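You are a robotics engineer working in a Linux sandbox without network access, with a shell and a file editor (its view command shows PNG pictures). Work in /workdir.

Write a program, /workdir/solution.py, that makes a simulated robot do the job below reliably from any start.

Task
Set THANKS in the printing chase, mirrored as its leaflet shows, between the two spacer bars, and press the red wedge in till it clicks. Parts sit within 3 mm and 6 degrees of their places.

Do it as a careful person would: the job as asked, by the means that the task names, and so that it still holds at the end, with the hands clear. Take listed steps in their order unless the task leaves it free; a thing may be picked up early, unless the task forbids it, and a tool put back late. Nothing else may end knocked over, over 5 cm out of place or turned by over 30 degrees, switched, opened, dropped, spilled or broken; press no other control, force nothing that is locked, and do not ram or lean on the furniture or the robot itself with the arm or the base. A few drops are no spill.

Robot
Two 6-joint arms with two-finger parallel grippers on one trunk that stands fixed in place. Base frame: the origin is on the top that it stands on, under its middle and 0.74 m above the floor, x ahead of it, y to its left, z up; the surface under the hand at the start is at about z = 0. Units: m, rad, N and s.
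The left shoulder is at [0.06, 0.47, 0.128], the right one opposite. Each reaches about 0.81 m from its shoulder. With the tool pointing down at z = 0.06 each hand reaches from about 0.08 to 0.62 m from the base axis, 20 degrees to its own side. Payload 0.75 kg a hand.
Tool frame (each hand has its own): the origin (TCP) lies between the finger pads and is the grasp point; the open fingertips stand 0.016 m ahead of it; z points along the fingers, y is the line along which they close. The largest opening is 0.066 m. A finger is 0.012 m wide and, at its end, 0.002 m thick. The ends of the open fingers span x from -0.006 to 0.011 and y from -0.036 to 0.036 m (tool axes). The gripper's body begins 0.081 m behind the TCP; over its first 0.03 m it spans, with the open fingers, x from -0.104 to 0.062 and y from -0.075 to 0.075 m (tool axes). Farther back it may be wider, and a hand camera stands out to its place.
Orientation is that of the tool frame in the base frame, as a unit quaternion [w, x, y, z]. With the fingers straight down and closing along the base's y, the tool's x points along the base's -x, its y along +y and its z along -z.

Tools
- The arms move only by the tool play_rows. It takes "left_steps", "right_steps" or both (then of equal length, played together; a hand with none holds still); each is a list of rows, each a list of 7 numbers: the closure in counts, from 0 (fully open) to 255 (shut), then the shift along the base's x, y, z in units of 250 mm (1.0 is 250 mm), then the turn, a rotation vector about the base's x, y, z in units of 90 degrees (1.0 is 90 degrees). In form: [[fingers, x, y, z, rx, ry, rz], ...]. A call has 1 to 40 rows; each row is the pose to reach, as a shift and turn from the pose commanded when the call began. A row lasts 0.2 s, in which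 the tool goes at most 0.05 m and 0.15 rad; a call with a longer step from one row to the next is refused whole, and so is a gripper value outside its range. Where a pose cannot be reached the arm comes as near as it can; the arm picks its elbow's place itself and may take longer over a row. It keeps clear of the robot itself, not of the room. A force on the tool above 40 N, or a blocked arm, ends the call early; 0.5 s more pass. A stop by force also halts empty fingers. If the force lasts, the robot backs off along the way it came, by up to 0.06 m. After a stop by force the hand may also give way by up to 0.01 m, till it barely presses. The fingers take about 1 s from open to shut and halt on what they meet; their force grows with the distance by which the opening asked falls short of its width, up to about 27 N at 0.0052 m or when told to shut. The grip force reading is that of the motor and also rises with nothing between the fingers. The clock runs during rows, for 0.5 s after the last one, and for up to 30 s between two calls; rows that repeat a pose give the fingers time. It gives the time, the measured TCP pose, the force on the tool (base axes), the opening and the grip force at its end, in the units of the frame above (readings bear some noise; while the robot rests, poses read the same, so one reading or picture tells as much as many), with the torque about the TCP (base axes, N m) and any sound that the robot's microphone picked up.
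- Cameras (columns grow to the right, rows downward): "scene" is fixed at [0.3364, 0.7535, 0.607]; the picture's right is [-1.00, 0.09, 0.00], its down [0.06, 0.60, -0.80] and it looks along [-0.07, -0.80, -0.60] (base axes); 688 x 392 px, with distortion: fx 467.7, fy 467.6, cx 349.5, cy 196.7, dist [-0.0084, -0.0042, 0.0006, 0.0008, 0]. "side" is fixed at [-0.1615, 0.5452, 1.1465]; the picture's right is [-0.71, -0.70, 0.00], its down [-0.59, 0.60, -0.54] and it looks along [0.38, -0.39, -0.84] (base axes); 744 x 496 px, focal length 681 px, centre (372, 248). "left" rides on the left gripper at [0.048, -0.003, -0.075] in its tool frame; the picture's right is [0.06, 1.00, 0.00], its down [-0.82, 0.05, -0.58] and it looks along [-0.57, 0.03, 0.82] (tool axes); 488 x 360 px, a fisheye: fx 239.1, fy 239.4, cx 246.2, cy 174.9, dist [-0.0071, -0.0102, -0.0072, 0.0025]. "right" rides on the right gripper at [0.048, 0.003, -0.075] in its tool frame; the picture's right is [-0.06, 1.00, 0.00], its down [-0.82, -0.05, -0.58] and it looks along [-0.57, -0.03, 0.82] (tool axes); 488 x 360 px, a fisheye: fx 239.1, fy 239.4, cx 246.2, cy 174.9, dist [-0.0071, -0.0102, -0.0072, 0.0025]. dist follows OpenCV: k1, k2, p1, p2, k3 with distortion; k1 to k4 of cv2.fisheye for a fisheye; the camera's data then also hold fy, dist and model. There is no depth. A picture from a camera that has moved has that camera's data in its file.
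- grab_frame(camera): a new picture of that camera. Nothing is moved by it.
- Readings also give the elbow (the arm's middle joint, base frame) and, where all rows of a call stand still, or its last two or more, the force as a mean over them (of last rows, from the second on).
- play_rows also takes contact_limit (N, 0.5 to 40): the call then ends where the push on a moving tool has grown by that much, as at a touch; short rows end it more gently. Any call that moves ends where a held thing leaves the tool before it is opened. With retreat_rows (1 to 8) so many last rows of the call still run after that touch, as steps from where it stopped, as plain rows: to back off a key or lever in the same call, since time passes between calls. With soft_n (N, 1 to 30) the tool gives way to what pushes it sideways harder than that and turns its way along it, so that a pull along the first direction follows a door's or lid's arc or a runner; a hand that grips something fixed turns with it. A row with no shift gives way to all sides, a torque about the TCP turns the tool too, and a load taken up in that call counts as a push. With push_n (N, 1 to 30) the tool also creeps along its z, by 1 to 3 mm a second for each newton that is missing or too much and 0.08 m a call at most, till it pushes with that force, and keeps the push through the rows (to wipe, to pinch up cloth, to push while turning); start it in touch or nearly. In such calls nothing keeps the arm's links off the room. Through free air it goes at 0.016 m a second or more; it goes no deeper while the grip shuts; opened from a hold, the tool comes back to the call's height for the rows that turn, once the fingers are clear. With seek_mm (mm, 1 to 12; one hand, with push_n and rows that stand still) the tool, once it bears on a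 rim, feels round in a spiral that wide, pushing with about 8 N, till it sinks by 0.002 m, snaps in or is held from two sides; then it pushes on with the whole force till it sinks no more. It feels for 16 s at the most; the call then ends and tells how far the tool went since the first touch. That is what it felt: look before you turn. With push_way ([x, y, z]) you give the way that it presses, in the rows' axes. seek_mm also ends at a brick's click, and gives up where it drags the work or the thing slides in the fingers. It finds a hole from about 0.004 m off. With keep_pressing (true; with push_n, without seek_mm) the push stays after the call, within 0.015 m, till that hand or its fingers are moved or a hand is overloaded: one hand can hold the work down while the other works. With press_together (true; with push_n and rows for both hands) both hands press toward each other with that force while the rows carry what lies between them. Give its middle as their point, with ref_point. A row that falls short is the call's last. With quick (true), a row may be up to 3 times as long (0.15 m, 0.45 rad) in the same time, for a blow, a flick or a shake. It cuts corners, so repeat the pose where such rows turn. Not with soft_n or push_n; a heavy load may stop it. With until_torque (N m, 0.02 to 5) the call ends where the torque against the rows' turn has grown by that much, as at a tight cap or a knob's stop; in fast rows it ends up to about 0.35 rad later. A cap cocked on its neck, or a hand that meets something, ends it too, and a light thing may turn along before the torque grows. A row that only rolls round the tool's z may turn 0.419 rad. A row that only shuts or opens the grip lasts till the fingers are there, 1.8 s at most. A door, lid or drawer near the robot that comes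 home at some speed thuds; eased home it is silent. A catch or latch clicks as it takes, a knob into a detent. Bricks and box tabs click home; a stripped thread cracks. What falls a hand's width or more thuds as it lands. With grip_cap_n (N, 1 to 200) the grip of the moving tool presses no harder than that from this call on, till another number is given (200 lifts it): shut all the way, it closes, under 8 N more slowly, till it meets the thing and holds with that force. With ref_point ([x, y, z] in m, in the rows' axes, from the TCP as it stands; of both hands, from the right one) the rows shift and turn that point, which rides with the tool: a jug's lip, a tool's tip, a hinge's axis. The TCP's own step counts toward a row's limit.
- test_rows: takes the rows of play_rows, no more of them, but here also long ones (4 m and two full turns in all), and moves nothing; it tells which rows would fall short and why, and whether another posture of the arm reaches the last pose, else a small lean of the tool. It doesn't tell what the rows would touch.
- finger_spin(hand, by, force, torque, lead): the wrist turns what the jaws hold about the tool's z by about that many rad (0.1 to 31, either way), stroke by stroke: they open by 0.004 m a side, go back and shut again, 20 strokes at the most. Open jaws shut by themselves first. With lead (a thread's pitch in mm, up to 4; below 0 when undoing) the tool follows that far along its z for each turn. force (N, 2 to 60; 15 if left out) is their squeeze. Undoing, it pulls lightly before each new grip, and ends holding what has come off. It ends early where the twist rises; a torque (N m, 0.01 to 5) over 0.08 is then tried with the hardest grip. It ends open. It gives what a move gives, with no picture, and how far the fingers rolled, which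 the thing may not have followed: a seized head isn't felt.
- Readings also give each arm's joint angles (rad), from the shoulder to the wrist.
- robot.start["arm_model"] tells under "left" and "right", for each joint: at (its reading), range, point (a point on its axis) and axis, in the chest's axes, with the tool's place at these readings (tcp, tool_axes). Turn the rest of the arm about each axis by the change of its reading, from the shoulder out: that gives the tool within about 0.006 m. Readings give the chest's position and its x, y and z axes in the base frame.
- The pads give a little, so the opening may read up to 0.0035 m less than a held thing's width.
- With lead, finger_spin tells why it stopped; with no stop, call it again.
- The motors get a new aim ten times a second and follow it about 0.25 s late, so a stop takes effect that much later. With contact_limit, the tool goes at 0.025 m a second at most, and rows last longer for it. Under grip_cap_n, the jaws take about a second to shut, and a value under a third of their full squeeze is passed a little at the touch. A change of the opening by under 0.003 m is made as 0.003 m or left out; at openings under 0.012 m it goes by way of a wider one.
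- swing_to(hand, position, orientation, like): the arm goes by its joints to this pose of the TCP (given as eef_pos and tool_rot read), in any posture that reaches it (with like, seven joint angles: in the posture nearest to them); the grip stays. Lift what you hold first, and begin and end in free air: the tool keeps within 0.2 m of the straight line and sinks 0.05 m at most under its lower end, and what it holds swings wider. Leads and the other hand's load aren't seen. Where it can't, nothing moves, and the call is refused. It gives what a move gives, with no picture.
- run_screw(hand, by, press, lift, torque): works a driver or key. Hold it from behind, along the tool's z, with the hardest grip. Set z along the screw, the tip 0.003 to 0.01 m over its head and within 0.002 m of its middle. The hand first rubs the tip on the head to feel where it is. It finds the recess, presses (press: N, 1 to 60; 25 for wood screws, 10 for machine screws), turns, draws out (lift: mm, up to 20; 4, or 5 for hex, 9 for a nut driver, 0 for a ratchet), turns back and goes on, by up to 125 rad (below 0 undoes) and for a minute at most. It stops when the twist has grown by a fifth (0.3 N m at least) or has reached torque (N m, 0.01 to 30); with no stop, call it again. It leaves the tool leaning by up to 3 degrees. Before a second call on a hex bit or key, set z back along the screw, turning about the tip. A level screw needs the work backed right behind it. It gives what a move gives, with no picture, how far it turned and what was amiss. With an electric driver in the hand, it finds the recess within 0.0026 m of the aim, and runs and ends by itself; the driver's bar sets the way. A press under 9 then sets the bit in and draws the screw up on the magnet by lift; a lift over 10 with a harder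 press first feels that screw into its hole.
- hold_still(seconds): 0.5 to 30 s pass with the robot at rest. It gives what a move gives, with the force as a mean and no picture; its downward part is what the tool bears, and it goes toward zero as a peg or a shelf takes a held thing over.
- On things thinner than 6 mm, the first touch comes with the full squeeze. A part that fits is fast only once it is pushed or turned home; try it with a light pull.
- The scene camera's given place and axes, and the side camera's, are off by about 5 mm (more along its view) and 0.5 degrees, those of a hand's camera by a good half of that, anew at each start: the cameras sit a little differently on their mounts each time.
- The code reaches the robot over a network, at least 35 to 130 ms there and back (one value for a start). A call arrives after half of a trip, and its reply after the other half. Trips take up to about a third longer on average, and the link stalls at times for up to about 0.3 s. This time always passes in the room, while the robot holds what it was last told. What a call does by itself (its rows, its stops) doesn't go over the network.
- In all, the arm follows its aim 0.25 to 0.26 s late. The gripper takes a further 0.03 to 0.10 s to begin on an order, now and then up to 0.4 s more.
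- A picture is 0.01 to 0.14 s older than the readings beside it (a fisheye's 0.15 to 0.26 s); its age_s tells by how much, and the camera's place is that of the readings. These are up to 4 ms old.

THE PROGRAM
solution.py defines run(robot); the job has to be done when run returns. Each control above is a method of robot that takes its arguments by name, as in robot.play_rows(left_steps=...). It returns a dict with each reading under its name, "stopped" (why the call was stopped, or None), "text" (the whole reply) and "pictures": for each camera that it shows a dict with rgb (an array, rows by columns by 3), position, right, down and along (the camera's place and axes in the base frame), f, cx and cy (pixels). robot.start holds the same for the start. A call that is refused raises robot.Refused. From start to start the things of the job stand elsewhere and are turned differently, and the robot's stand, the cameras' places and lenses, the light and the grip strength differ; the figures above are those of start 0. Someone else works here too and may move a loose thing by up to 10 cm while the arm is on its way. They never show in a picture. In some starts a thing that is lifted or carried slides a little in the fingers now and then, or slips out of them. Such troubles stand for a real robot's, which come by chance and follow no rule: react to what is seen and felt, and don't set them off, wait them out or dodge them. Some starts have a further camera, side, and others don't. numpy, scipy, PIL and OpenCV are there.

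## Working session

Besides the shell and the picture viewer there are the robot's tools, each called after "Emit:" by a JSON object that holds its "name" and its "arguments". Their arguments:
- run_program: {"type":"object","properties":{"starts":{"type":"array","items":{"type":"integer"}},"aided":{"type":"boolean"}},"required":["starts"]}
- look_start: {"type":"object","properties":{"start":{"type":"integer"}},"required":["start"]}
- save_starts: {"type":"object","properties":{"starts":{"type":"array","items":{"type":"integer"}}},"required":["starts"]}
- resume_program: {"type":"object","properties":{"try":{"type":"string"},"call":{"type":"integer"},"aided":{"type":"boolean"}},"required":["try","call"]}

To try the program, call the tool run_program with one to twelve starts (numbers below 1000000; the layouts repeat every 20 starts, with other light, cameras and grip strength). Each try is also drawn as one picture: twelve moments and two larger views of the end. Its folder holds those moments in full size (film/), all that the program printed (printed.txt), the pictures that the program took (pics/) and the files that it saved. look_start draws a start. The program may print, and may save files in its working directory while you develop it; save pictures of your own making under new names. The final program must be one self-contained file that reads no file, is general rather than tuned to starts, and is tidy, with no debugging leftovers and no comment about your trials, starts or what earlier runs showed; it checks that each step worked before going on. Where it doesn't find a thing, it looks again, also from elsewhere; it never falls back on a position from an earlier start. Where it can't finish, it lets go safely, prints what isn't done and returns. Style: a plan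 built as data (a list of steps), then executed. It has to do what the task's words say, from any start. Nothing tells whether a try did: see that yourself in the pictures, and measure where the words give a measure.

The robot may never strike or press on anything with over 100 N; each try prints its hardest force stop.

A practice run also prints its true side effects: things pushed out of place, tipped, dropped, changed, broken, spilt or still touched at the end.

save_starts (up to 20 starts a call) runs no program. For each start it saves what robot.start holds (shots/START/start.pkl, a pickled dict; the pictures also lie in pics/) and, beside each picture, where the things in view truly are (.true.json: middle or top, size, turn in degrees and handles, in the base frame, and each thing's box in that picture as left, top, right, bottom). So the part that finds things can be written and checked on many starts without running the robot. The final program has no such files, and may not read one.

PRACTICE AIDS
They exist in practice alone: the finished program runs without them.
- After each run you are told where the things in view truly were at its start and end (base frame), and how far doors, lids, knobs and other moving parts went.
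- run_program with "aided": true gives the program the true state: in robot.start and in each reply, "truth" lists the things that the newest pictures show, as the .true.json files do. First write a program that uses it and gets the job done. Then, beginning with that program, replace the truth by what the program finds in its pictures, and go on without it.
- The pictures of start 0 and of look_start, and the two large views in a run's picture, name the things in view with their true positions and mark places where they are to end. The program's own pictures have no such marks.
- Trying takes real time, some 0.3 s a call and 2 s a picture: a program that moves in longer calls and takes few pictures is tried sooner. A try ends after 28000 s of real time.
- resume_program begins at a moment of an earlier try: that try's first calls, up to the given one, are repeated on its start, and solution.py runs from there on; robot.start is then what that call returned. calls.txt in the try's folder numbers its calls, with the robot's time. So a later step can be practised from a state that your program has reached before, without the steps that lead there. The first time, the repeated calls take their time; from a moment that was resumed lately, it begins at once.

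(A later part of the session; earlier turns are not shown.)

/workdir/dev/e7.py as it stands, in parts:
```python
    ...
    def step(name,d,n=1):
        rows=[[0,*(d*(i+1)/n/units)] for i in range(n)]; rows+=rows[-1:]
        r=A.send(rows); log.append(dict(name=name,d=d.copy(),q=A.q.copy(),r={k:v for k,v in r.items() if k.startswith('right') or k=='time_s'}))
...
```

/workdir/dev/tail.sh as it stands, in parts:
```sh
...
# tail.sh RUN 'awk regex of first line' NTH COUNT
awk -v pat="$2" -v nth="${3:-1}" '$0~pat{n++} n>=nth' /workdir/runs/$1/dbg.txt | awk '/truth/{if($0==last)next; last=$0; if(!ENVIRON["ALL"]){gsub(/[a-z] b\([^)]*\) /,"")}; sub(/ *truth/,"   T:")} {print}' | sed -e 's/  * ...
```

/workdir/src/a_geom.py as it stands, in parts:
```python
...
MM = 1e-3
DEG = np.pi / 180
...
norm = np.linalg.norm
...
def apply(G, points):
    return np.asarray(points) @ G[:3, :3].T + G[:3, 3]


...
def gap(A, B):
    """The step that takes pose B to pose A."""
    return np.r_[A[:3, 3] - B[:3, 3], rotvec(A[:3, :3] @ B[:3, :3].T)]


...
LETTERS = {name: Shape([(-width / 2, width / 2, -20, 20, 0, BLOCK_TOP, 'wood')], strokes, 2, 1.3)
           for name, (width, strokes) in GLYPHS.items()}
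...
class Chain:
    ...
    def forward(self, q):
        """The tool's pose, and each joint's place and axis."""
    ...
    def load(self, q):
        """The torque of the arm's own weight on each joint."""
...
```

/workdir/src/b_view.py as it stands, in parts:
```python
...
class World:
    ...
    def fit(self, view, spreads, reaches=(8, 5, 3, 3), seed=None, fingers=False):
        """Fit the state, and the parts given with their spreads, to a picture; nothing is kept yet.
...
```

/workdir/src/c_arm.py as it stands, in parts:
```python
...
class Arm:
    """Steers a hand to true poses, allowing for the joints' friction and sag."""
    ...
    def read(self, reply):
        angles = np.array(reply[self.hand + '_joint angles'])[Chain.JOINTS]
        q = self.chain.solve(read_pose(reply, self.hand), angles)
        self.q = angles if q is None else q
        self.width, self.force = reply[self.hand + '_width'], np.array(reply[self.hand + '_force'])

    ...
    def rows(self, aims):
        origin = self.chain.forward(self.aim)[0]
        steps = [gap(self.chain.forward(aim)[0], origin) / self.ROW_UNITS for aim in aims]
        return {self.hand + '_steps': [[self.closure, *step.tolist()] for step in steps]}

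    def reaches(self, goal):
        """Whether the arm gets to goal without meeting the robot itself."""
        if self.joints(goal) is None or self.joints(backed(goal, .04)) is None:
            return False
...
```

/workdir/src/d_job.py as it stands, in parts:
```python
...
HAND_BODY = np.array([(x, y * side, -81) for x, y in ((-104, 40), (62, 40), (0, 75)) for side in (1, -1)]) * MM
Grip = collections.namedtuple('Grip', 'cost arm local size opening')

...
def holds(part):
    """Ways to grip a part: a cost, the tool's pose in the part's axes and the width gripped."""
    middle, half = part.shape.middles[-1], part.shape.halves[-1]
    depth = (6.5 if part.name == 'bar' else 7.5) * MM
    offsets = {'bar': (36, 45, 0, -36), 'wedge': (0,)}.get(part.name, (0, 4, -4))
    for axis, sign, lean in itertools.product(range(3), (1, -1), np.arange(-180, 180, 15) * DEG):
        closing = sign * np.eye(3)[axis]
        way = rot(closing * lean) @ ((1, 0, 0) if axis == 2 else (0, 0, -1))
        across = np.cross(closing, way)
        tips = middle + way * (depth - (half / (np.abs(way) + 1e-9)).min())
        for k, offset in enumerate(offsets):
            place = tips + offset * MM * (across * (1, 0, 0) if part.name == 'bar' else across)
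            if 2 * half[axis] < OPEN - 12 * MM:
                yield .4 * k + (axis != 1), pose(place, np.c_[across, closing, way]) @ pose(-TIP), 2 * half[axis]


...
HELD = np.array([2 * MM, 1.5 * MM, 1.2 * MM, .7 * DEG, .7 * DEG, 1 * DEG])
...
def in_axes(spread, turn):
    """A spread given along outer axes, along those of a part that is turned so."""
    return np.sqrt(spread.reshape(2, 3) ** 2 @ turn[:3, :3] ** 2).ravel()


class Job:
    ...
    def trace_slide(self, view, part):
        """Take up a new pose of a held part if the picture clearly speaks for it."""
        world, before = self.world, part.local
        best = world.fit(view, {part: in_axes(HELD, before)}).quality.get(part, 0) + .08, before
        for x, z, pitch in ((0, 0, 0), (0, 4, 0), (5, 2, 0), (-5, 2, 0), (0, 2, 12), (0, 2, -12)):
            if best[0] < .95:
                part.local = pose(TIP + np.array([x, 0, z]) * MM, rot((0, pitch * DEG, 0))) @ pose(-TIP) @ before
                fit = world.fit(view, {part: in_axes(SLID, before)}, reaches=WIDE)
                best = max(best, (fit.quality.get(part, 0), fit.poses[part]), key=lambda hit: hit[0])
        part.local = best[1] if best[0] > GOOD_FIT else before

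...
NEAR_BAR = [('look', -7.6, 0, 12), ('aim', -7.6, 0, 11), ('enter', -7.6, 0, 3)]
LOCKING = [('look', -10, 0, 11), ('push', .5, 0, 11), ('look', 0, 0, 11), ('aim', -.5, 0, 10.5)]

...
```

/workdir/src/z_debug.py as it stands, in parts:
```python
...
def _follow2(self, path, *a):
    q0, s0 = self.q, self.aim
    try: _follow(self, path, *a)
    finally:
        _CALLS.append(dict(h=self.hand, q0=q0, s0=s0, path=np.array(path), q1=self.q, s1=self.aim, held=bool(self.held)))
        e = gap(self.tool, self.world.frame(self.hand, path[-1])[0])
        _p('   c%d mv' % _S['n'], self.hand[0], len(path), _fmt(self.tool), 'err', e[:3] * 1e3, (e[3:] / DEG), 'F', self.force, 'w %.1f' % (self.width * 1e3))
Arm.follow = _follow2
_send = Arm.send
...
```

```bash
cd /workdir; cat > dev/ctx.sh <<'E'
#!/bin/bash
# ctx.sh RUN regex before after [nth]
awk '/truth/{if($0==last)next; last=$0; if(!ENVIRON["ALL"]){gsub(/[a-z] b\([^)]*\) /,"")}; sub(/ *truth/,"   T:")} {print}' /workdir/runs/$1/dbg.txt | sed -e 's/  */ /g' -e 's/\[ /[/g' | if [ -z "$ALL" ]; then sed -E 's/[SKNAHT] [01]\.[0-9]+\/[0-9]+ \([^)]*\) \| //g'; else cat; fi | if [ -n "$NOT" ]; then grep -v "$NOT"; else cat; fi > /tmp/ctx.txt
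n=$(grep -n -E "$2" /tmp/ctx.txt | sed -n "${5:-1}p" | cut -d: -f1); a=$((n-$3)); [ $a -lt 1 ] && a=1
sed -n "${a},$((n+$4))p" /tmp/ctx.txt | cut -c1-${W:-200}
E
chmod +x dev/ctx.sh; NOT=' T:' dev/ctx.sh 018_start8 'wedge was missed' 22 40; echo; dev/ctx.sh 018_start19 'did not click' 32 0
```

```text
 c421 still 0 {} w 65.9 (318.7 -119.0 66.1 y-89.4 t3.0) [-0.8 -1. -4.3]
 c422 v76 bar 0.99/144 (-22.5 -0.2 12.0 y89.9 t0.1) | bar 0.90/78 (39.7 -0.1 9.5 y90.4 t1.1) | chase 0.79/366 [340.11 -88.26 0. ]
>> step 12 lock ((-32.6, 0),) call 422
> locate wedge
 !! c423 test_rows None {'right hand would fall short': 'row 11, 12 (row 11: joint 6 at its end (1 is at the shoulder); short by 0.001 m and 0.855 rad; another posture of the arm reaches the last pose
> pick ('wedge', '(353.2 -395.0 13.3 y177.9 t90.0)', 'right', '(0.0 12.6 37.4 y90.0 t60.0)', 0.056, 16.9)
 c425 still 0 {} w 65.9 (319.1 -118.7 66.5 y-89.5 t3.2) [0. 0.1 -3.3]
 c426 mv r 10 (356.6 -336.4 61.2 y-92.2 t29.5) err [1.29 1.24 0.62] [0.45 -0.1 -0.06] F [1.1 1.7 3.7] w 65.9
 c427 v77 wedge 0.92/118 (351.7 -396.6 11.9 y177.8 t89.9)
 c428 still 39 {} w 56.2 (356.9 -337.0 61.3 y-92.2 t29.7) [0.9 1. 1.1]
 c429 mv r 4 (354.1 -349.7 38.1 y-92.2 t29.4) err [0.69 2.05 0.74] [0.32 -0.13 0.07] F [0.4 2.6 1.8] w 56.2
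 c430 mv r 1 (353.3 -351.7 36.6 y-92.2 t30.0) err [-0.05 -0. -0.8 ] [0.12 -0.11 0.1 ] F [1.5 0.7 2.3] w 56.2
 c431 v78 wedge 0.83/84 (351.9 -395.7 13.5 y177.5 t90.0)
 c432 mv r 1 (351.6 -352.8 37.2 y-92.4 t30.4) err [-2.18 -1.46 -0.92] [-0.42 0.17 -0.41] F [-3.6 -4.6 1.4] w 56.2
 c433 mv r 1 (352.1 -352.6 37.5 y-92.4 t30.7) err [-1.69 -1.22 -0.63] [-0.3 0.33 -0.14] F [-5.6 -5.1 0.3] w 56.2
 c434 mv r 1 (353.6 -351.1 40.6 y-92.6 t30.0) err [-0.25 0.28 2.45] [-0.03 -0.04 -0.08] F [1.9 1.9 -2.8] w 56.2
 c435 mv r 4 (355.9 -356.5 27.6 y-92.5 t29.9) err [2.42 1.81 1.52] [0.14 -0.42 0.33] F [0.1 1.6 2.1] w 56.2
 c436 mv r 1 (355.4 -356.6 27.2 y-92.6 t29.9) err [1.93 1.71 1.16] [0.13 -0.19 0.02] F [0.5 1.5 3.1] w 56.2
 c437 mv r 1 (356.2 -358.1 27.5 y-93.1 t29.6) err [2.66 0.22 1.46] [0.24 -0.37 -0.34] F [5.5 5.4 -2.9] w 56.2
 c438 mv r 1 (355.1 -358.7 24.9 y-92.8 t29.8) err [1.59 -0.4 -1.11] [0.19 -0.18 -0.19] F [0.6 1.2 1.6] w 56.2
 c439 still 255 {} w 50.8 (354.4 -359.7 24.5 y-92.6 t30.1) [-0.7 -1.3 2.8]
 c440 still 39 {} w 55.8 (354.2 -359.8 24.1 y-92.4 t30.2) [-0.9 -1. 1.8]
!! SETBACK wedge was missed
>> step 12 lock ((-32.6, 0),) call 440
> locate wedge
 c441 mv r 5 (351.3 -361.7 56.9 y-92.2 t30.4) err [-2.95 -1.89 -1.12] [-0.21 0.1 0.11] F [-0.4 -1.7 -3.8] w 55.8
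 c442 mv r 13 (349.5 -393.1 166.5 y-89.9 t0.7) err [-2.37 -0.97 0.54] [-0.56 0.34 0.08] F [-0.9 0.4 -3.5] w 55.8
 c443 still 0 {} w 65.9 (349.9 -393.2 166.9 y-90.1 t0.4) [-0.4 0.7 -4. ]
 c444 v79 wedge 0.67/92 (348.4 -395.8 12.3 y179.0 t90.0)
> pick ('wedge', '(348.4 -395.8 12.3 y179.0 t90.0)', 'right', '(0.0 15.6 36.5 y-90.0 t45.0)', 0.056, 12.3)
 c446 still 0 {} w 65.9 (350.6 -393.4 168.0 y-90.1 t0.2) [0.3 0. -2.9]
 c447 mv r 13 (341.1 -378.8 139.3 y-136.4 t11.7) err [0.79 -0.94 -1.66] [-0.1 0.11 0.12] F [-4. -2.9 -1. ] w 65.9
 c448 mv r 13 (330.9 -361.6 113.2 y177.2 t23.1) err [0.89 0.71 -0.7 ] [-0.19 0.03 0.26] F [-0.9 -1.6 1.5] w 65.9
 c449 mv r 13 (340.5 -346.7 85.2 y138.6 t34.2) err [0.29 -0.34 -1.33] [0. 0.13 0.21] F [-4.5 -4.6 0.6] w 65.9
 c450 mv r 13 (349.2 -331.7 61.2 y88.8 t45.1) err [-0.41 -0.62 1.34] [-0.1 0.03 -0.2 ] F [-3.7 -4.8 0.4] w 65.9
 c451 mv r 1 (349.3 -331.6 56.5 y88.9 t45.3) err [-0.28 -0.45 0.41] [-0.28 0.09 -0.09] F [-1.4 -1.5 1.3] w 65.9
 c452 v80 wedge 0.94/100 (349.8 -400.2 12.7 y179.8 t89.9)
 c453 still 39 {} w 55.8 (349.9 -330.7 55.9 y88.9 t44.9) [-0.2 -0.2 1.9]
 c454 mv r 4 (351.1 -349.9 42.6 y89.1 t44.8) err [1.12 3.17 3.77] [0.3 -0.68 -0. ] F [4.6 3.8 -2.3] w 55.8
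 c455 mv r 1 (350.1 -351.5 39.0 y89.6 t45.1) err [0.11 1.64 0.24] [0.04 -0.23 0.04] F [0.5 1.5 2. ] w 55.8
 c456 mv r 1 (350.8 -352.4 40.2 y89.3 t44.8) err [0.83 0.74 1.41] [0.26 -0.27 0.02] F [4.1 5.2 -3.1] w 55.8
 c457 v81 wedge 0.90/91 (350.3 -398.9 13.4 y179.7 t89.9)
 c458 mv r 1 (348.6 -354.4 36.1 y90.0 t45.6) err [-1.89 -1.9 -2.59] [-0.46 0.38 -0.08] F [0.5 -0.5 1. ] w 55.8
 c459 mv r 1 (349.0 -353.5 38.9 y89.7 t45.2) err [-1.5 -1.02 0.19] [-0.01 0.09 -0.11] F [0.9 -0.1 -4.4] w 55.8
 c460 mv r 1 (348.8 -353.4 37.4 y90.0 t45.3) err [-1.72 -0.9 -1.28] [-0.17 0.34 -0.05] F [-4.6 -4.9 1.1] w 55.8
 c461 mv r 3 (351.6 -361.3 30.0 y90.1 t45.0) err [1.12 1.06 1.15] [0.3 -0.04 0.13] F [1.1 1.5 2.4] w 55.8
 c462 mv r 1 (351.3 -361.5 28.5 y90.1 t45.0) err [0.79 0.93 -0.32] [-0.02 -0.01 -0.02] F [1.8 2.4 3.4] w 55.8
 c463 mv r 1 (351.3 -362.3 29.5 y89.6 t44.8) err [0.8 0.11 0.66] [0.27 -0.45 -0.01] F [3.6 3.4 -2. ] w 55.8
 c464 still 255 {} w 42.8 (350.7 -362.8 29.2 y89.6 t44.8) [3. 4. 0.]
 c465 mv r 6 (349.7 -365.6 70.5 y89.6 t44.6) err [-1.02 -2.84 -1.42] [0.16 0.04 0.02] F [-0.5 0.6 -5.3] w 42.8
> set_down 
 c467 mv r 16 (291.2 -185.2 96.4 y129.8 t26.9) err [0.23 -2.51 -0.91] [-1.07 0.01 -0.3 ] F [-4.9 -8.1 -0.7] w 42.8
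 c468 mv r 18 (234.3 0.9 86.6 y-179.9 t34.8) err [2.05 0.58 -0.6 ] [0.24 -0.18 -0.07] F [-3. -6.3 0.3] w 42.8
 c469 v82 wedge 0.96/56 (-14.9 -0.3 37.0 y-89.9 t45.3) =(-114.5 88.7 48.0 y-90.2 t10.5)
 c469 v82 bar 0.98/58 (-22.4 0.5 11.9 y89.8 t0.1) | chase 0.91/186 [340.68 -87.83 -0.03] | wedge 0.95/56 (-14.9 -0.3 37.0 y-89.8 t45.3) =(-116.3 87.7 47.7 y-90.5 t10.6)
 c470 mv r 6 (232.0 -0.9 43.0 y179.8 t34.9) err [-0.2 -1.17 1.27] [-0.18 -0.15 -0.06] F [-2.2 -5.2 0.8] w 42.8
 c471 mv r 1 (232.0 -0.6 42.6 y179.8 t34.9) err [-0.19 -0.87 0.87] [-0. 0. 0.] F [-6.3 -11.1 0.6] w 42.8
> release (-117.6 86.8 3.7 y-90.1 t10.4)
 c472 still 59 {} w 50.8 (232.7 0.1 42.1 y180.0 t34.9) [-5.6 -10.8 -0.1]
 c473 mv r 3 (230.9 1.6 58.4 y-179.8 t35.0) err [-1.78 1.55 -2.67] [-0.15 0.16 0.39] F [2.2 2.7 -3.5] w 50.8
 c474 still 0 {} w 65.9 (230.9 2.5 60.3 y-179.5 t34.8) [3.7 7.4 -2.3]
> locate wedge
> pick ('wedge', '(223.2 -1.0 3.0 y-90.1 t0.1)', 'right', '(-3.6 0.0 42.5 y0.0 t0.0)', 0.026, 2.1)

 c414 mv r 4 (306.0 -88.6 64.9 y-90.7 t2.9) err [-2.56 -0.34 -1.45] [-0.05 0.11 0.11] F [-5.4 -7.2 0.7] w 13.0
 T: spa(38 1 20 y90 t0) spa(-16 -1 20 y90 t0) loc(-34 -5 42 y89 t3) chase [0.34, -0.09, 0.01] -90.0
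 c415 mv r 1 (306.3 -88.5 64.8 y-90.5 t2.8) err [-2.25 -0.24 -1.55] [0.17 -0. 0.24] F [-2.3 -3. 0.9] w 13.0
 T: spa(38 1 20 y90 t0) spa(-16 -1 20 y90 t0) loc(-34 -4 42 y89 t3) chase [0.34, -0.09, 0.01] -90.0
 c416 mv r 1 (306.3 -88.2 64.8 y-90.5 t2.8) err [-1.75 0.06 -1.54] [-0. 0. 0.] F [-2.9 -2.7 -0.4] w 13.0
 c417 mv r 1 (306.3 -88.3 64.8 y-90.5 t2.8) err [-1.75 -0.04 -1.54] [-0. -0. -0.] F [-4.3 -3.7 -1.6] w 13.0
 T: spa(38 1 20 y90 t0) spa(-16 -1 20 y90 t0) loc(-34 -4 42 y90 t3) chase [0.34, -0.09, 0.01] -90.0
 c418 mv r 1 (306.4 -88.3 64.8 y-90.2 t2.8) err [-1.65 -0.04 -1.54] [-0.08 0.09 0.24] F [-4.1 -3.7 -0.2] w 13.0
 c419 v80 wedge 0.81/43 (0.4 0.1 43.6 y179.2 t2.9) =(-33.1 -0.7 21.6 y90.5 t0.1)
 c419 v80 wedge 0.90/51 (2.4 0.5 39.9 y178.1 t12.9) =(-33.4 -2.5 25.4 y91.5 t10.1)
 c419 v80 wedge 0.90/51 (2.4 0.5 39.9 y178.0 t13.1) =(-33.4 -2.5 25.4 y91.5 t10.3)
 c419 v80 wedge 0.90/51 (2.4 0.5 39.9 y178.1 t12.8) =(-33.4 -2.5 25.4 y91.5 t10.0)
 c419 v80 wedge 0.82/39 (0.5 0.1 43.5 y179.1 t3.2) =(-33.1 -0.7 21.7 y90.5 t0.4)
 c419 v80 wedge 0.65/66 (6.2 -0.1 40.2 y179.2 t9.5) =(-32.9 -6.3 25.3 y90.6 t12.3)
 c419 v80 wedge 0.96/49 (1.5 0.3 41.5 y178.5 t9.0) =(-33.2 -1.7 23.7 y91.1 t6.1)
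 c419 v80 bar 0.16/81 (-23.0 -0.2 11.8 y87.4 t0.1) | bar 1.00/40 (38.9 0.2 11.0 y90.5 t0.7) | chase 0.72/136 [340.98 -90.1 -0.13] | wedge 0.94/49 (1.6 0.3 41.5 y178.4 t8.9) =(-33.9 -2.8 23.7 y91.4 t6.
 c419 v80 bar 1.00/40 (38.9 0.2 11.0 y90.5 t0.7) | chase 0.75/138 [341.04 -90.11 -0.1 ] | wedge 0.94/49 (1.5 0.3 41.5 y178.3 t8.9) =(-34.0 -2.7 23.6 y91.4 t6.1)
 c419 v80 bar 1.00/40 (38.9 0.2 11.0 y90.4 t0.7) | chase 0.76/136 [341.02 -90.1 -0.09] | wedge 0.94/49 (1.5 0.3 41.5 y178.3 t8.9) =(-34.0 -2.8 23.6 y91.4 t6.1)
 T: spa(38 1 20 y90 t0) spa(-16 -1 20 y90 t0) loc(-34 1 41 y88 t9) chase [0.34, -0.09, 0.01] -90.0
 c420 mv r 4 (306.2 -81.5 63.3 y-91.4 t8.9) err [-2.53 0.66 -0.01] [0.02 0.23 0.21] F [-5.1 -8.2 -0.4] w 13.0
 T: spa(38 1 20 y90 t0) spa(-16 -1 20 y90 t0) loc(-34 1 41 y89 t9) chase [0.34, -0.09, 0.01] -90.0
 c421 mv r 1 (306.4 -81.4 63.3 y-91.2 t8.9) err [-2.33 0.76 -0.01] [0. 0.01 0.16] F [-6.8 -8.2 -0.8] w 13.0
 c422 mv r 1 (306.4 -81.4 63.3 y-91.1 t9.0) err [-2.33 0.77 -0. ] [-0.08 0.09 0.16] F [-7.1 -7.5 -0.9] w 13.0
 T: spa(38 1 20 y90 t0) spa(-16 -1 20 y90 t0) loc(-34 1 42 y89 t10) chase [0.34, -0.09, 0.01] -90.0
 c423 mv r 1 (306.6 -81.0 63.6 y-91.1 t9.3) err [-2.13 1.17 0.3 ] [-0.37 0.51 0.45] F [-8.9 -8.4 -1.3] w 13.0
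 T: spa(38 1 20 y90 t0) spa(-16 0 20 y90 t0) loc(-34 1 42 y88 t10) chase [0.34, -0.09, 0.01] -90.0
 c424 mv r 1 (306.6 -80.6 63.7 y-91.4 t9.2) err [-2.13 1.57 0.4 ] [-0.29 0.41 0.21] F [0.4 7.9 -1.7] w 13.0
 T: spa(38 1 20 y90 t0) spa(-16 0 20 y90 t0) loc(-34 2 41 y88 t9) chase [0.34, -0.09, 0.01] -90.0
 c425 mv r 1 (306.5 -80.4 63.3 y-91.5 t8.9) err [-2.22 1.77 0. ] [0.02 0.23 0.14] F [0.5 9.6 -0.4] w 13.0
 !! c426 play_rows None {'the right tool went since the first touch': [-0.0024, -0.0014, -0.0017]}
 T: spa(38 1 20 y90 t0) spa(-16 0 20 y90 t0) loc(-35 1 31 y90 t5) chase [0.34, -0.09, 0.01] -90.0
 c426 still 255 {'push_n': 25, 'seek_mm': 3} w 13.0 (304.1 -81.8 53.6 y-91.0 t7.5) [12. 6.7 7.5]
!! SETBACK the wedge did not click
```

```bash
cd /workdir; NOT=' T:' dev/ctx.sh 018_start8 'K is not where' 8 6; grep -n "truth" runs/018_start8/dbg.txt | sed -n '100p' | cut -c1-200; python - <<'E'
import pickle
L=pickle.load(open('/workdir/runs/018_start8/log.pkl','rb'))
print(L['views'][30]['truth'][:2])
E
```

```text
> locate K
> pick ('K', '(414.1 103.0 4.2 y8.7 t0.0)', 'left', '(3.6 0.0 29.5 y180.0 t0.0)', 0.052, 5.3)
 c111 still 0 {} w 65.9 (351.5 -15.2 67.8 y89.6 t0.4) [4. -8.1 -1.5]
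 c112 mv l 14 (329.7 41.8 72.3 y139.2 t0.5) err [-0.35 -2.41 1.53] [-0.25 -0.39 0.01] F [6.2 -10.7 -0.7] w 65.9
 c113 mv l 14 (417.7 105.8 73.5 y-171.6 t0.3) err [0.11 2.25 -0.22] [0.2 0.32 -0.28] F [-5.5 6. -0.3] w 65.9
 c114 v29 K 0.16/188 (416.2 102.2 4.2 y7.2 t0.0)
 c114 v29 
 c114 v29 K 1.00/148 (385.6 96.4 5.6 y7.0 t0.0)
!! SETBACK K is not where it was
>> step 6 set_part ('K',) call 114
> locate K
> pick ('K', '(385.6 96.4 5.6 y7.0 t0.0)', 'left', '(3.6 0.0 29.5 y180.0 t0.0)', 0.052, 5.3)
 c116 still 0 {} w 65.9 (418.0 105.7 73.4 y-171.5 t0.1) [-5.1 5. -0.3]
 c117 mv l 2 (389.8 94.5 77.0 y-173.3 t0.1) err [0.67 -2.32 1.91] [0.05 -0.1 -0.31] F [9. -9. -1.1] w 65.9
 c118 v30 K 0.99/188 (385.8 96.6 4.2 y7.0 t0.1)
216:      truth s b(7 71 35 y-90 t1) spa(37 -1 20 y90 t0) chase [0.34, -0.09, 0.01] -90.0
[{'name': 'letter s block', 'centre': [0.348, -0.016, 0.024], 'size': [0.024, 0.04, 0.023], 'yaw': -90.0, 'tilt': 0, 'foot_top_z': [0.012, 0.035]}, {'name': 'letter k block', 'centre': [0.386, 0.095, 0.016], 'size': [0.032, 0.04, 0.023], 'yaw': 7.0, 'tilt': 0, 'foot_top_z': [0.004, 0.027]}]
```

```bash
cd /workdir; python - <<'E'
s=open('/workdir/src/d_job.py').read()
s=s.replace("""    middle, half = part.shape.middles[-1], part.shape.halves[-1]
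""","""    middle, half = HANDLE if part.name == 'wedge' else (part.shape.middles[0], part.shape.halves[0])
""")
s=s.replace("Grip = collections","HANDLE = np.array([(0, 0, 29), (22, 7, 5)]) * MM  # middle and half size of what is gripped of the wedge\nGrip = collections")
s=s.replace("""        best = world.fit(view, {part: in_axes(HELD, before)}).quality.get(part, 0) + .08, before
""","""        best = world.fit(view, {part: in_axes(HELD, before)}).quality.get(part, 0) + .15, before
""").replace("if best[0] < .95:","if best[0] < .8:")
s=s.replace("LOCKING = [('look', -10, 0, 11), ('push', .5, 0, 11), ('look', 0, 0, 11), ('aim', -.5, 0, 10.5)]","LOCKING = [('look', -10, 0, 11), ('push', 0, 0, 11), ('look', -1.3, 0, 11), ('push', -1.3, 0, 10.5)]")
open('/workdir/src/d_job.py','w').write(s)
s=open('/workdir/src/c_arm.py').read()
s=s.replace("""        origin = self.chain.forward(self.aim)[0]
        steps = [gap(self.chain.forward(aim)[0], origin) / self.ROW_UNITS for aim in aims]
        return {self.hand + '_steps': [[self.closure, *step.tolist()] for step in steps]}
""","""        origin = self.chain.forward(self.aim)[0]
        steps = np.array([gap(self.chain.forward(aim)[0], origin) for aim in aims])
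        for last, turn in zip(steps[:, 3:], steps[1:, 3:]):
            if norm(turn - last) > np.pi:  # a turn beyond half a circle goes on the same way round
                turn *= 1 - 2 * np.pi / norm(turn)
        return {self.hand + '_steps': [[self.closure, *step.tolist()] for step in steps / self.ROW_UNITS]}
""")
open('/workdir/src/c_arm.py','w').write(s)
s=open('/workdir/src/z_debug.py').read()
s=s.replace("""self.force, 'w %.1f' % (self.width * 1e3))
Arm.follow""","""self.force, 'w %.1f' % (self.width * 1e3), _held(self))
def _held(arm):
    if not arm.held or not _S['truth']: return ''
    p = arm.held; G = arm.tool @ p.local; c = apply(G, (p.shape.low + p.shape.high + [0, 0, .002 * (p.name in LETTERS)]) / 2)
    ts = [t for t in _S['truth'] if (('letter ' + p.name.lower()) if p.name in LETTERS else p.name) in t['name']]
    if not ts: return ''
    t = min(ts, key=lambda t: norm(t['centre'] - c))
    return 'HELD %s d %s tilt %s est %.0f' % (p.name, np.round((t['centre'] - c) * 1e3).astype(int), t.get('tilt'), np.arccos(min(1, G[2, 2])) / DEG)
Arm.follow""")
open('/workdir/src/z_debug.py','w').write(s)
E
dev/build.sh
```

```text
1304 solution.py
```

Emit:
{"name": "run_program", "arguments": {"starts": [0,1,2,4,5,6,7,9], "aided": true}}

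```text
start 0: the program ran to its end; ended at 624 s after 382 calls; force stops 0; side effects: none; picture: runs/019_start0/film.png
truly, at the start (base frame, m): letter s block middle [0.347, 0.294, 0.016], turned 79.0 degrees; letter k block middle [0.279, 0.327, 0.016], turned 161.0 degrees; letter n block middle [0.411, 0.26, 0.016], turned -92.0 degrees; letter a block middle [0.411, 0.321, 0.016], turned -88.0 degrees; letter h block middle [0.412, 0.203, 0.016], turned -15.0 degrees; letter t block middle [0.269, 0.199, 0.016], turned -88.0 degrees; spacer bar middle [0.429, -0.173, 0.012], turned 7.0 degrees; spacer bar middle [0.435, -0.219, 0.012], turned 7.0 degrees; locking wedge middle [0.44, -0.267, 0.021], turned 7.0 degrees; letter r block middle [0.34, 0.199, 0.016], turned -94.0 degrees; letter e block middle [0.269, 0.26, 0.016], turned -94.0 degrees; printing chase middle [0.34, 0.01, 0.01], turned -90.0 degrees; type tray middle [0.34, 0.26, 0.006], turned -90.0 degrees; spacer tray middle [0.435, -0.221, 0.006], turned -83.0 degrees; type leaflet middle [0.594, 0.119, 0.133], turned -87.0 degrees; folded cream t-shirt middle [0.305, -0.455, 0.031], turned -89.0 degrees
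truly, at the end (base frame, m): letter s block middle [0.351, 0.084, 0.024], turned 90.0 degrees; letter k block middle [0.351, 0.056, 0.024], turned -90.0 degrees; letter n block middle [0.351, 0.025, 0.024], turned -90.0 degrees; letter a block middle [0.351, -0.004, 0.024], turned -90.0 degrees; letter h block middle [0.351, -0.034, 0.024], turned -90.0 degrees; letter t block middle [0.351, -0.062, 0.024], turned -90.0 degrees; spacer bar middle [0.378, 0.01, 0.02], turned 90.0 degrees; spacer bar middle [0.324, 0.01, 0.02], turned 90.0 degrees; locking wedge middle [0.306, 0.01, 0.029], turned -90.0 degrees; letter e block middle [0.269, 0.26, 0.016], turned -94.0 degrees; folded cream t-shirt middle [0.305, -0.455, 0.031], turned -89.0 degrees; type tray middle [0.34, 0.26, 0.006], turned -90.0 degrees; folded cream t-shirt middle [0.315, -0.451, 0.01], turned -91.0 degrees; letter r block middle [0.34, 0.199, 0.016], turned -94.0 degrees; spacer tray middle [0.435, -0.221, 0.006], turned -83.0 degrees; printing chase middle [0.34, 0.01, 0.01], turned -90.0 degrees
the wedge did not click

start 1: the program ran to its end; ended at 878 s after 509 calls; force stops 0; side effects: type quoin is still touched; picture: runs/019_start1/film.png
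truly, at the start (base frame, m): letter s block middle [0.335, 0.308, 0.016], turned -107.0 degrees; letter k block middle [0.278, 0.333, 0.016], turned -97.0 degrees; letter n block middle [0.326, 0.253, 0.016], turned -106.0 degrees; letter a block middle [0.42, 0.252, 0.016], turned -176.0 degrees; letter h block middle [0.397, 0.18, 0.016], turned -92.0 degrees; letter t block middle [0.196, 0.059, 0.012], turned -158.0 degrees; spacer bar middle [0.338, -0.161, 0.012], turned -3.0 degrees; spacer bar middle [0.336, -0.207, 0.012], turned -3.0 degrees; locking wedge middle [0.333, -0.255, 0.021], turned -3.0 degrees; printing chase middle [0.34, 0.01, 0.01], turned -90.0 degrees; letter r block middle [0.34, 0.199, 0.016], turned -94.0 degrees; letter e block middle [0.269, 0.26, 0.016], turned -94.0 degrees; type tray middle [0.34, 0.26, 0.006], turned -90.0 degrees; spacer tray middle [0.335, -0.209, 0.006], turned -93.0 degrees; type leaflet middle [0.6, 0.036, 0.133], turned -82.0 degrees
truly, at the end (base frame, m): letter s block middle [0.351, 0.084, 0.024], turned -90.0 degrees; letter k block middle [0.351, 0.056, 0.024], turned -90.0 degrees; letter n block middle [0.351, 0.024, 0.024], turned -90.0 degrees; letter a block middle [0.351, -0.005, 0.024], turned -90.0 degrees; letter h block middle [0.351, -0.035, 0.024], turned -90.0 degrees; letter t block middle [0.351, -0.063, 0.024], turned -90.0 degrees; spacer bar middle [0.378, 0.01, 0.02], turned 90.0 degrees; spacer bar middle [0.323, 0.01, 0.02], turned 90.0 degrees; locking wedge middle [0.305, 0.011, 0.035], turned -90.0 degrees; printing chase middle [0.34, 0.01, 0.01], turned -90.0 degrees; letter r block middle [0.34, 0.199, 0.016], turned -94.0 degrees; folded cream t-shirt middle [0.305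, -0.455, 0.031], turned -89.0 degrees; folded cream t-shirt middle [0.315, -0.451, 0.01], turned -91.0 degrees; spacer tray middle [0.335, -0.209, 0.006], turned -93.0 degrees; letter e block middle [0.269, 0.26, 0.016], turned -94.0 degrees; type tray middle [0.34, 0.26, 0.006], turned -90.0 degrees
bar did not go in
bar did not go in
bar did not go in
the wedge did not click
wedge did not go in
the wedge did not click
wedge did not go in
the wedge did not click
the wedge did not click

start 2: the program ran to its end; ended at 788 s after 449 calls; force stops 0; side effects: type quoin is still touched; picture: runs/019_start2/film.png
truly, at the start (base frame, m): letter s block middle [0.34, 0.321, 0.016], turned -92.0 degrees; letter k block middle [0.269, 0.321, 0.016], turned -87.0 degrees; letter n block middle [0.402, 0.214, 0.016], turned 30.0 degrees; letter a block middle [0.401, 0.298, 0.016], turned -22.0 degrees; letter h block middle [0.34, 0.26, 0.016], turned -87.0 degrees; letter t block middle [0.269, 0.199, 0.016], turned -88.0 degrees; spacer bar middle [0.344, -0.181, 0.012], turned -5.0 degrees; spacer bar middle [0.34, -0.227, 0.012], turned -5.0 degrees; locking wedge middle [0.336, -0.275, 0.021], turned -5.0 degrees; type tray middle [0.34, 0.26, 0.006], turned -90.0 degrees; letter r block middle [0.34, 0.199, 0.016], turned -94.0 degrees; printing chase middle [0.34, 0.01, 0.01], turned -90.0 degrees; letter e block middle [0.269, 0.26, 0.016], turned -94.0 degrees; spacer tray middle [0.34, -0.229, 0.006], turned -95.0 degrees; type leaflet middle [0.61, -0.015, 0.133], turned -92.0 degrees; folded cream t-shirt middle [0.305, -0.455, 0.031], turned -89.0 degrees
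truly, at the end (base frame, m): letter s block middle [0.35, 0.084, 0.024], turned -90.0 degrees; letter k block middle [0.35, 0.056, 0.024], turned -90.0 degrees; letter n block middle [0.35, 0.025, 0.024], turned 90.0 degrees; letter a block middle [0.35, -0.004, 0.024], turned -90.0 degrees; letter h block middle [0.351, -0.033, 0.024], turned -90.0 degrees; letter t block middle [0.351, -0.062, 0.024], turned -90.0 degrees; spacer bar middle [0.377, 0.011, 0.02], turned 90.0 degrees; spacer bar middle [0.323, 0.011, 0.02], turned 90.0 degrees; locking wedge middle [0.306, 0.011, 0.03], turned 90.0 degrees; printing chase middle [0.34, 0.01, 0.01], turned -90.0 degrees; letter e block middle [0.269, 0.26, 0.016], turned -94.0 degrees; letter r block middle [0.34, 0.199, 0.016], turned -94.0 degrees; type tray middle [0.34, 0.26, 0.006], turned -90.0 degrees; spacer tray middle [0.34, -0.229, 0.006], turned -95.0 degrees; type leaflet middle [0.61, -0.015, 0.133], turned -92.0 degrees
the wedge did not click
the wedge did not click
the wedge did not click
the wedge did not click
the wedge did not click
the wedge did not click

start 4: the program ran to its end; ended at 613 s after 370 calls; force stops 0; side effects: none; picture: runs/019_start4/film.png
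truly, at the start (base frame, m): letter s block middle [0.34, 0.271, 0.016], turned -92.0 degrees; letter k block middle [0.269, 0.271, 0.016], turned -87.0 degrees; letter n block middle [0.428, 0.203, 0.016], turned -71.0 degrees; letter a block middle [0.429, 0.27, 0.016], turned 148.0 degrees; letter h block middle [0.355, 0.227, 0.016], turned -96.0 degrees; letter t block middle [0.269, 0.149, 0.016], turned -88.0 degrees; spacer bar middle [0.345, -0.235, 0.012], turned 3.0 degrees; spacer bar middle [0.347, -0.281, 0.012], turned 3.0 degrees; locking wedge middle [0.349, -0.329, 0.021], turned 3.0 degrees; letter r block middle [0.34, 0.149, 0.016], turned -94.0 degrees; letter e block middle [0.269, 0.21, 0.016], turned -94.0 degrees; type tray middle [0.34, 0.21, 0.006], turned -90.0 degrees; printing chase middle [0.34, -0.04, 0.01], turned -90.0 degrees; spacer tray middle [0.347, -0.283, 0.006], turned -87.0 degrees; type leaflet middle [0.588, 0.042, 0.133], turned -85.0 degrees; truffle tray middle [0.607, -0.156, 0.566], turned -90.0 degrees
truly, at the end (base frame, m): letter s block middle [0.351, 0.034, 0.024], turned -90.0 degrees; letter k block middle [0.351, 0.006, 0.024], turned -90.0 degrees; letter n block middle [0.351, -0.025, 0.024], turned -90.0 degrees; letter a block middle [0.351, -0.054, 0.024], turned -90.0 degrees; letter h block middle [0.351, -0.084, 0.024], turned -90.0 degrees; letter t block middle [0.351, -0.112, 0.024], turned -90.0 degrees; spacer bar middle [0.378, -0.04, 0.02], turned 90.0 degrees; spacer bar middle [0.324, -0.04, 0.02], turned 90.0 degrees; locking wedge middle [0.306, -0.04, 0.029], turned 90.0 degrees; letter e block middle [0.269, 0.21, 0.016], turned -94.0 degrees; spacer tray middle [0.347, -0.283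, 0.006], turned -87.0 degrees; folded cream t-shirt middle [0.305, -0.505, 0.031], turned -89.0 degrees; type tray middle [0.34, 0.21, 0.006], turned -90.0 degrees; folded cream t-shirt middle [0.315, -0.501, 0.01], turned -91.0 degrees; letter r block middle [0.34, 0.149, 0.016], turned -94.0 degrees; printing chase middle [0.34, -0.04, 0.01], turned -90.0 degrees

start 5: the program ran to its end; ended at 732 s after 419 calls; force stops 0; side effects: none; picture: runs/019_start5/film.png
truly, at the start (base frame, m): letter s block middle [0.326, 0.309, 0.016], turned -86.0 degrees; letter k block middle [0.255, 0.302, 0.016], turned -81.0 degrees; letter n block middle [0.403, 0.257, 0.016], turned -86.0 degrees; letter a block middle [0.396, 0.317, 0.016], turned -82.0 degrees; letter h block middle [0.333, 0.249, 0.016], turned -81.0 degrees; letter t block middle [0.209, 0.073, 0.012], turned 179.0 degrees; spacer bar middle [0.363, -0.19, 0.012], turned 2.0 degrees; spacer bar middle [0.365, -0.236, 0.012], turned 2.0 degrees; locking wedge middle [0.367, -0.284, 0.021], turned 2.0 degrees; printing chase middle [0.34, 0.01, 0.01], turned -90.0 degrees; spacer tray middle [0.365, -0.238, 0.006], turned -88.0 degrees; letter e block middle [0.262, 0.241, 0.016], turned -88.0 degrees; letter r block middle [0.339, 0.188, 0.016], turned -88.0 degrees; type tray middle [0.333, 0.249, 0.006], turned -84.0 degrees; type leaflet middle [0.605, -0.032, 0.133], turned -88.0 degrees; folded cream t-shirt middle [0.305, -0.455, 0.031], turned -89.0 degrees
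truly, at the end (base frame, m): letter s block middle [0.349, 0.084, 0.024], turned -90.0 degrees; letter k block middle [0.348, 0.056, 0.024], turned -90.0 degrees; letter n block middle [0.347, 0.025, 0.024], turned -90.0 degrees; letter a block middle [0.347, -0.004, 0.024], turned -90.0 degrees; letter h block middle [0.348, -0.034, 0.024], turned -90.0 degrees; letter t block middle [0.35, -0.062, 0.024], turned -90.0 degrees; spacer bar middle [0.362, -0.19, 0.011], turned 8.0 degrees; spacer bar middle [0.377, 0.011, 0.02], turned 90.0 degrees; locking wedge middle [0.367, -0.284, 0.021], turned 2.0 degrees; spacer tray middle [0.365, -0.238, 0.006], turned -88.0 degrees; letter e block middle [0.262, 0.241, 0.016], turned -88.0 degrees; printing chase middle [0.34, 0.01, 0.01], turned -90.0 degrees; type tray middle [0.333, 0.249, 0.006], turned -84.0 degrees; letter r block middle [0.339, 0.188, 0.016], turned -88.0 degrees; folded cream t-shirt middle [0.315, -0.451, 0.01], turned -91.0 degrees; folded cream t-shirt middle [0.305, -0.455, 0.031], turned -89.0 degrees
bar slipped out of the right hand
bar was missed
bar was missed
bar was missed
bar was missed
bar was missed
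bar was missed

start 6: the program ran to its end; ended at 745 s after 426 calls; force stops 0; side effects: none; picture: runs/019_start6/film.png
truly, at the start (base frame, m): letter s block middle [0.328, 0.206, 0.016], turned -90.0 degrees; letter k block middle [0.257, 0.203, 0.016], turned -85.0 degrees; letter n block middle [0.402, 0.133, 0.016], turned -139.0 degrees; letter a block middle [0.399, 0.208, 0.016], turned -86.0 degrees; letter h block middle [0.331, 0.145, 0.016], turned -85.0 degrees; letter t block middle [0.201, -0.03, 0.012], turned 89.0 degrees; spacer bar middle [0.336, -0.288, 0.012], turned -10.0 degrees; spacer bar middle [0.33, -0.319, 0.012], turned -10.0 degrees; locking wedge middle [0.321, -0.367, 0.021], turned -10.0 degrees; letter r block middle [0.333, 0.084, 0.016], turned -92.0 degrees; type tray middle [0.331, 0.145, 0.006], turned -88.0 degrees; letter e block middle [0.26, 0.142, 0.016], turned -92.0 degrees; printing chase middle [0.34, -0.09, 0.01], turned -90.0 degrees; spacer tray middle [0.33, -0.321, 0.006], turned -100.0 degrees; type leaflet middle [0.594, -0.153, 0.133], turned -87.0 degrees; folded cream t-shirt middle [0.305, -0.555, 0.031], turned -89.0 degrees
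truly, at the end (base frame, m): letter s block middle [0.35, -0.016, 0.024], turned -90.0 degrees; letter k block middle [0.351, -0.044, 0.024], turned -90.0 degrees; letter n block middle [0.351, -0.075, 0.024], turned -90.0 degrees; letter a block middle [0.351, -0.104, 0.024], turned -90.0 degrees; letter h block middle [0.351, -0.134, 0.024], turned -90.0 degrees; letter t block middle [0.35, -0.162, 0.024], turned -90.0 degrees; spacer bar middle [0.378, -0.089, 0.02], turned 90.0 degrees; spacer bar middle [0.323, -0.116, 0.025], turned 90.0 degrees; locking wedge middle [0.306, -0.09, 0.029], turned 89.0 degrees; spacer tray middle [0.33, -0.321, 0.006], turned -100.0 degrees; letter e block middle [0.26, 0.142, 0.016], turned -92.0 degrees; folded cream t-shirt middle [0.305, -0.555, 0.031], turned -89.0 degrees; type tray middle [0.331, 0.145, 0.006], turned -88.0 degrees; folded cream t-shirt middle [0.315, -0.551, 0.01], turned -91.0 degrees; printing chase middle [0.34, -0.09, 0.01], turned -90.0 degrees; letter r block middle [0.333, 0.084, 0.016], turned -92.0 degrees

start 7: the program ran to its end; ended at 748 s after 449 calls; force stops 0; side effects: none; picture: runs/019_start7/film.png
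truly, at the start (base frame, m): letter s block middle [0.34, 0.221, 0.016], turned -92.0 degrees; letter k block middle [0.276, 0.088, 0.016], turned -21.0 degrees; letter n block middle [0.427, 0.101, 0.016], turned 84.0 degrees; letter a block middle [0.401, 0.208, 0.016], turned 89.0 degrees; letter h block middle [0.34, 0.16, 0.016], turned -87.0 degrees; letter t block middle [0.192, -0.032, 0.012], turned -81.0 degrees; spacer bar middle [0.33, -0.263, 0.012], turned -5.0 degrees; spacer bar middle [0.326, -0.308, 0.012], turned -5.0 degrees; locking wedge middle [0.321, -0.356, 0.021], turned -5.0 degrees; letter r block middle [0.34, 0.099, 0.016], turned -94.0 degrees; letter e block middle [0.269, 0.16, 0.016], turned -94.0 degrees; type tray middle [0.34, 0.16, 0.006], turned -90.0 degrees; spacer tray middle [0.325, -0.31, 0.006], turned -95.0 degrees; printing chase middle [0.34, -0.09, 0.01], turned -90.0 degrees; type leaflet middle [0.58, -0.063, 0.133], turned -90.0 degrees; folded cream t-shirt middle [0.305, -0.555, 0.031], turned -89.0 degrees
truly, at the end (base frame, m): letter s block middle [0.351, -0.016, 0.024], turned -90.0 degrees; letter k block middle [0.351, -0.044, 0.024], turned -90.0 degrees; letter n block middle [0.351, -0.075, 0.024], turned 90.0 degrees; letter a block middle [0.351, -0.104, 0.024], turned -90.0 degrees; letter h block middle [0.351, -0.134, 0.024], turned -90.0 degrees; letter t block middle [0.351, -0.163, 0.024], turned -90.0 degrees; spacer bar middle [0.378, -0.104, 0.024], turned 90.0 degrees; spacer bar middle [0.324, -0.09, 0.02], turned 90.0 degrees; locking wedge middle [0.306, -0.09, 0.029], turned 89.0 degrees; spacer tray middle [0.325, -0.31, 0.006], turned -95.0 degrees; letter e block middle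 [0.269, 0.16, 0.016], turned -94.0 degrees; type tray middle [0.34, 0.16, 0.006], turned -90.0 degrees; folded cream t-shirt middle [0.305, -0.555, 0.031], turned -89.0 degrees; folded cream t-shirt middle [0.315, -0.551, 0.01], turned -91.0 degrees; letter r block middle [0.34, 0.099, 0.016], turned -94.0 degrees; printing chase middle [0.34, -0.09, 0.01], turned -90.0 degrees
wedge was missed

start 9: the program ran to its end; ended at 771 s after 473 calls; force stops 0; side effects: none; picture: runs/019_start9/film.png
truly, at the start (base frame, m): letter s block middle [0.34, 0.271, 0.016], turned -92.0 degrees; letter k block middle [0.269, 0.271, 0.016], turned -87.0 degrees; letter n block middle [0.411, 0.21, 0.016], turned -92.0 degrees; letter a block middle [0.411, 0.271, 0.016], turned -88.0 degrees; letter h block middle [0.34, 0.21, 0.016], turned -87.0 degrees; letter t block middle [0.173, 0.21, 0.012], turned 157.0 degrees; spacer bar middle [0.324, -0.229, 0.012], turned -3.0 degrees; spacer bar middle [0.322, -0.275, 0.012], turned -3.0 degrees; locking wedge middle [0.32, -0.323, 0.021], turned -3.0 degrees; letter r block middle [0.34, 0.149, 0.016], turned -94.0 degrees; letter e block middle [0.269, 0.21, 0.016], turned -94.0 degrees; type tray middle [0.34, 0.21, 0.006], turned -90.0 degrees; printing chase middle [0.34, -0.04, 0.01], turned -90.0 degrees; spacer tray middle [0.322, -0.277, 0.006], turned -93.0 degrees; type leaflet middle [0.6, 0.019, 0.133], turned -87.0 degrees; truffle tray middle [0.607, -0.156, 0.566], turned -90.0 degrees
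truly, at the end (base frame, m): letter s block middle [0.351, 0.034, 0.024], turned -90.0 degrees; letter k block middle [0.351, 0.006, 0.024], turned -90.0 degrees; letter n block middle [0.351, -0.025, 0.024], turned -90.0 degrees; letter a block middle [0.351, -0.054, 0.024], turned -90.0 degrees; letter h block middle [0.351, -0.084, 0.024], turned -90.0 degrees; letter t block middle [0.351, -0.112, 0.024], turned -90.0 degrees; spacer bar middle [0.378, -0.039, 0.02], turned 90.0 degrees; spacer bar middle [0.323, -0.039, 0.02], turned 90.0 degrees; locking wedge middle [0.306, -0.04, 0.029], turned 90.0 degrees; spacer tray middle [0.322, -0.277, 0.006], turned -93.0 degrees; letter e block middle [0.269, 0.21, 0.016], turned -94.0 degrees; folded cream t-shirt middle [0.305, -0.505, 0.031], turned -89.0 degrees; type tray middle [0.34, 0.21, 0.006], turned -90.0 degrees; folded cream t-shirt middle [0.315, -0.501, 0.01], turned -91.0 degrees; letter r block middle [0.34, 0.149, 0.016], turned -94.0 degrees; printing chase middle [0.34, -0.04, 0.01], turned -90.0 degrees
A is not where it was
bar did not go in
wedge was missed
```

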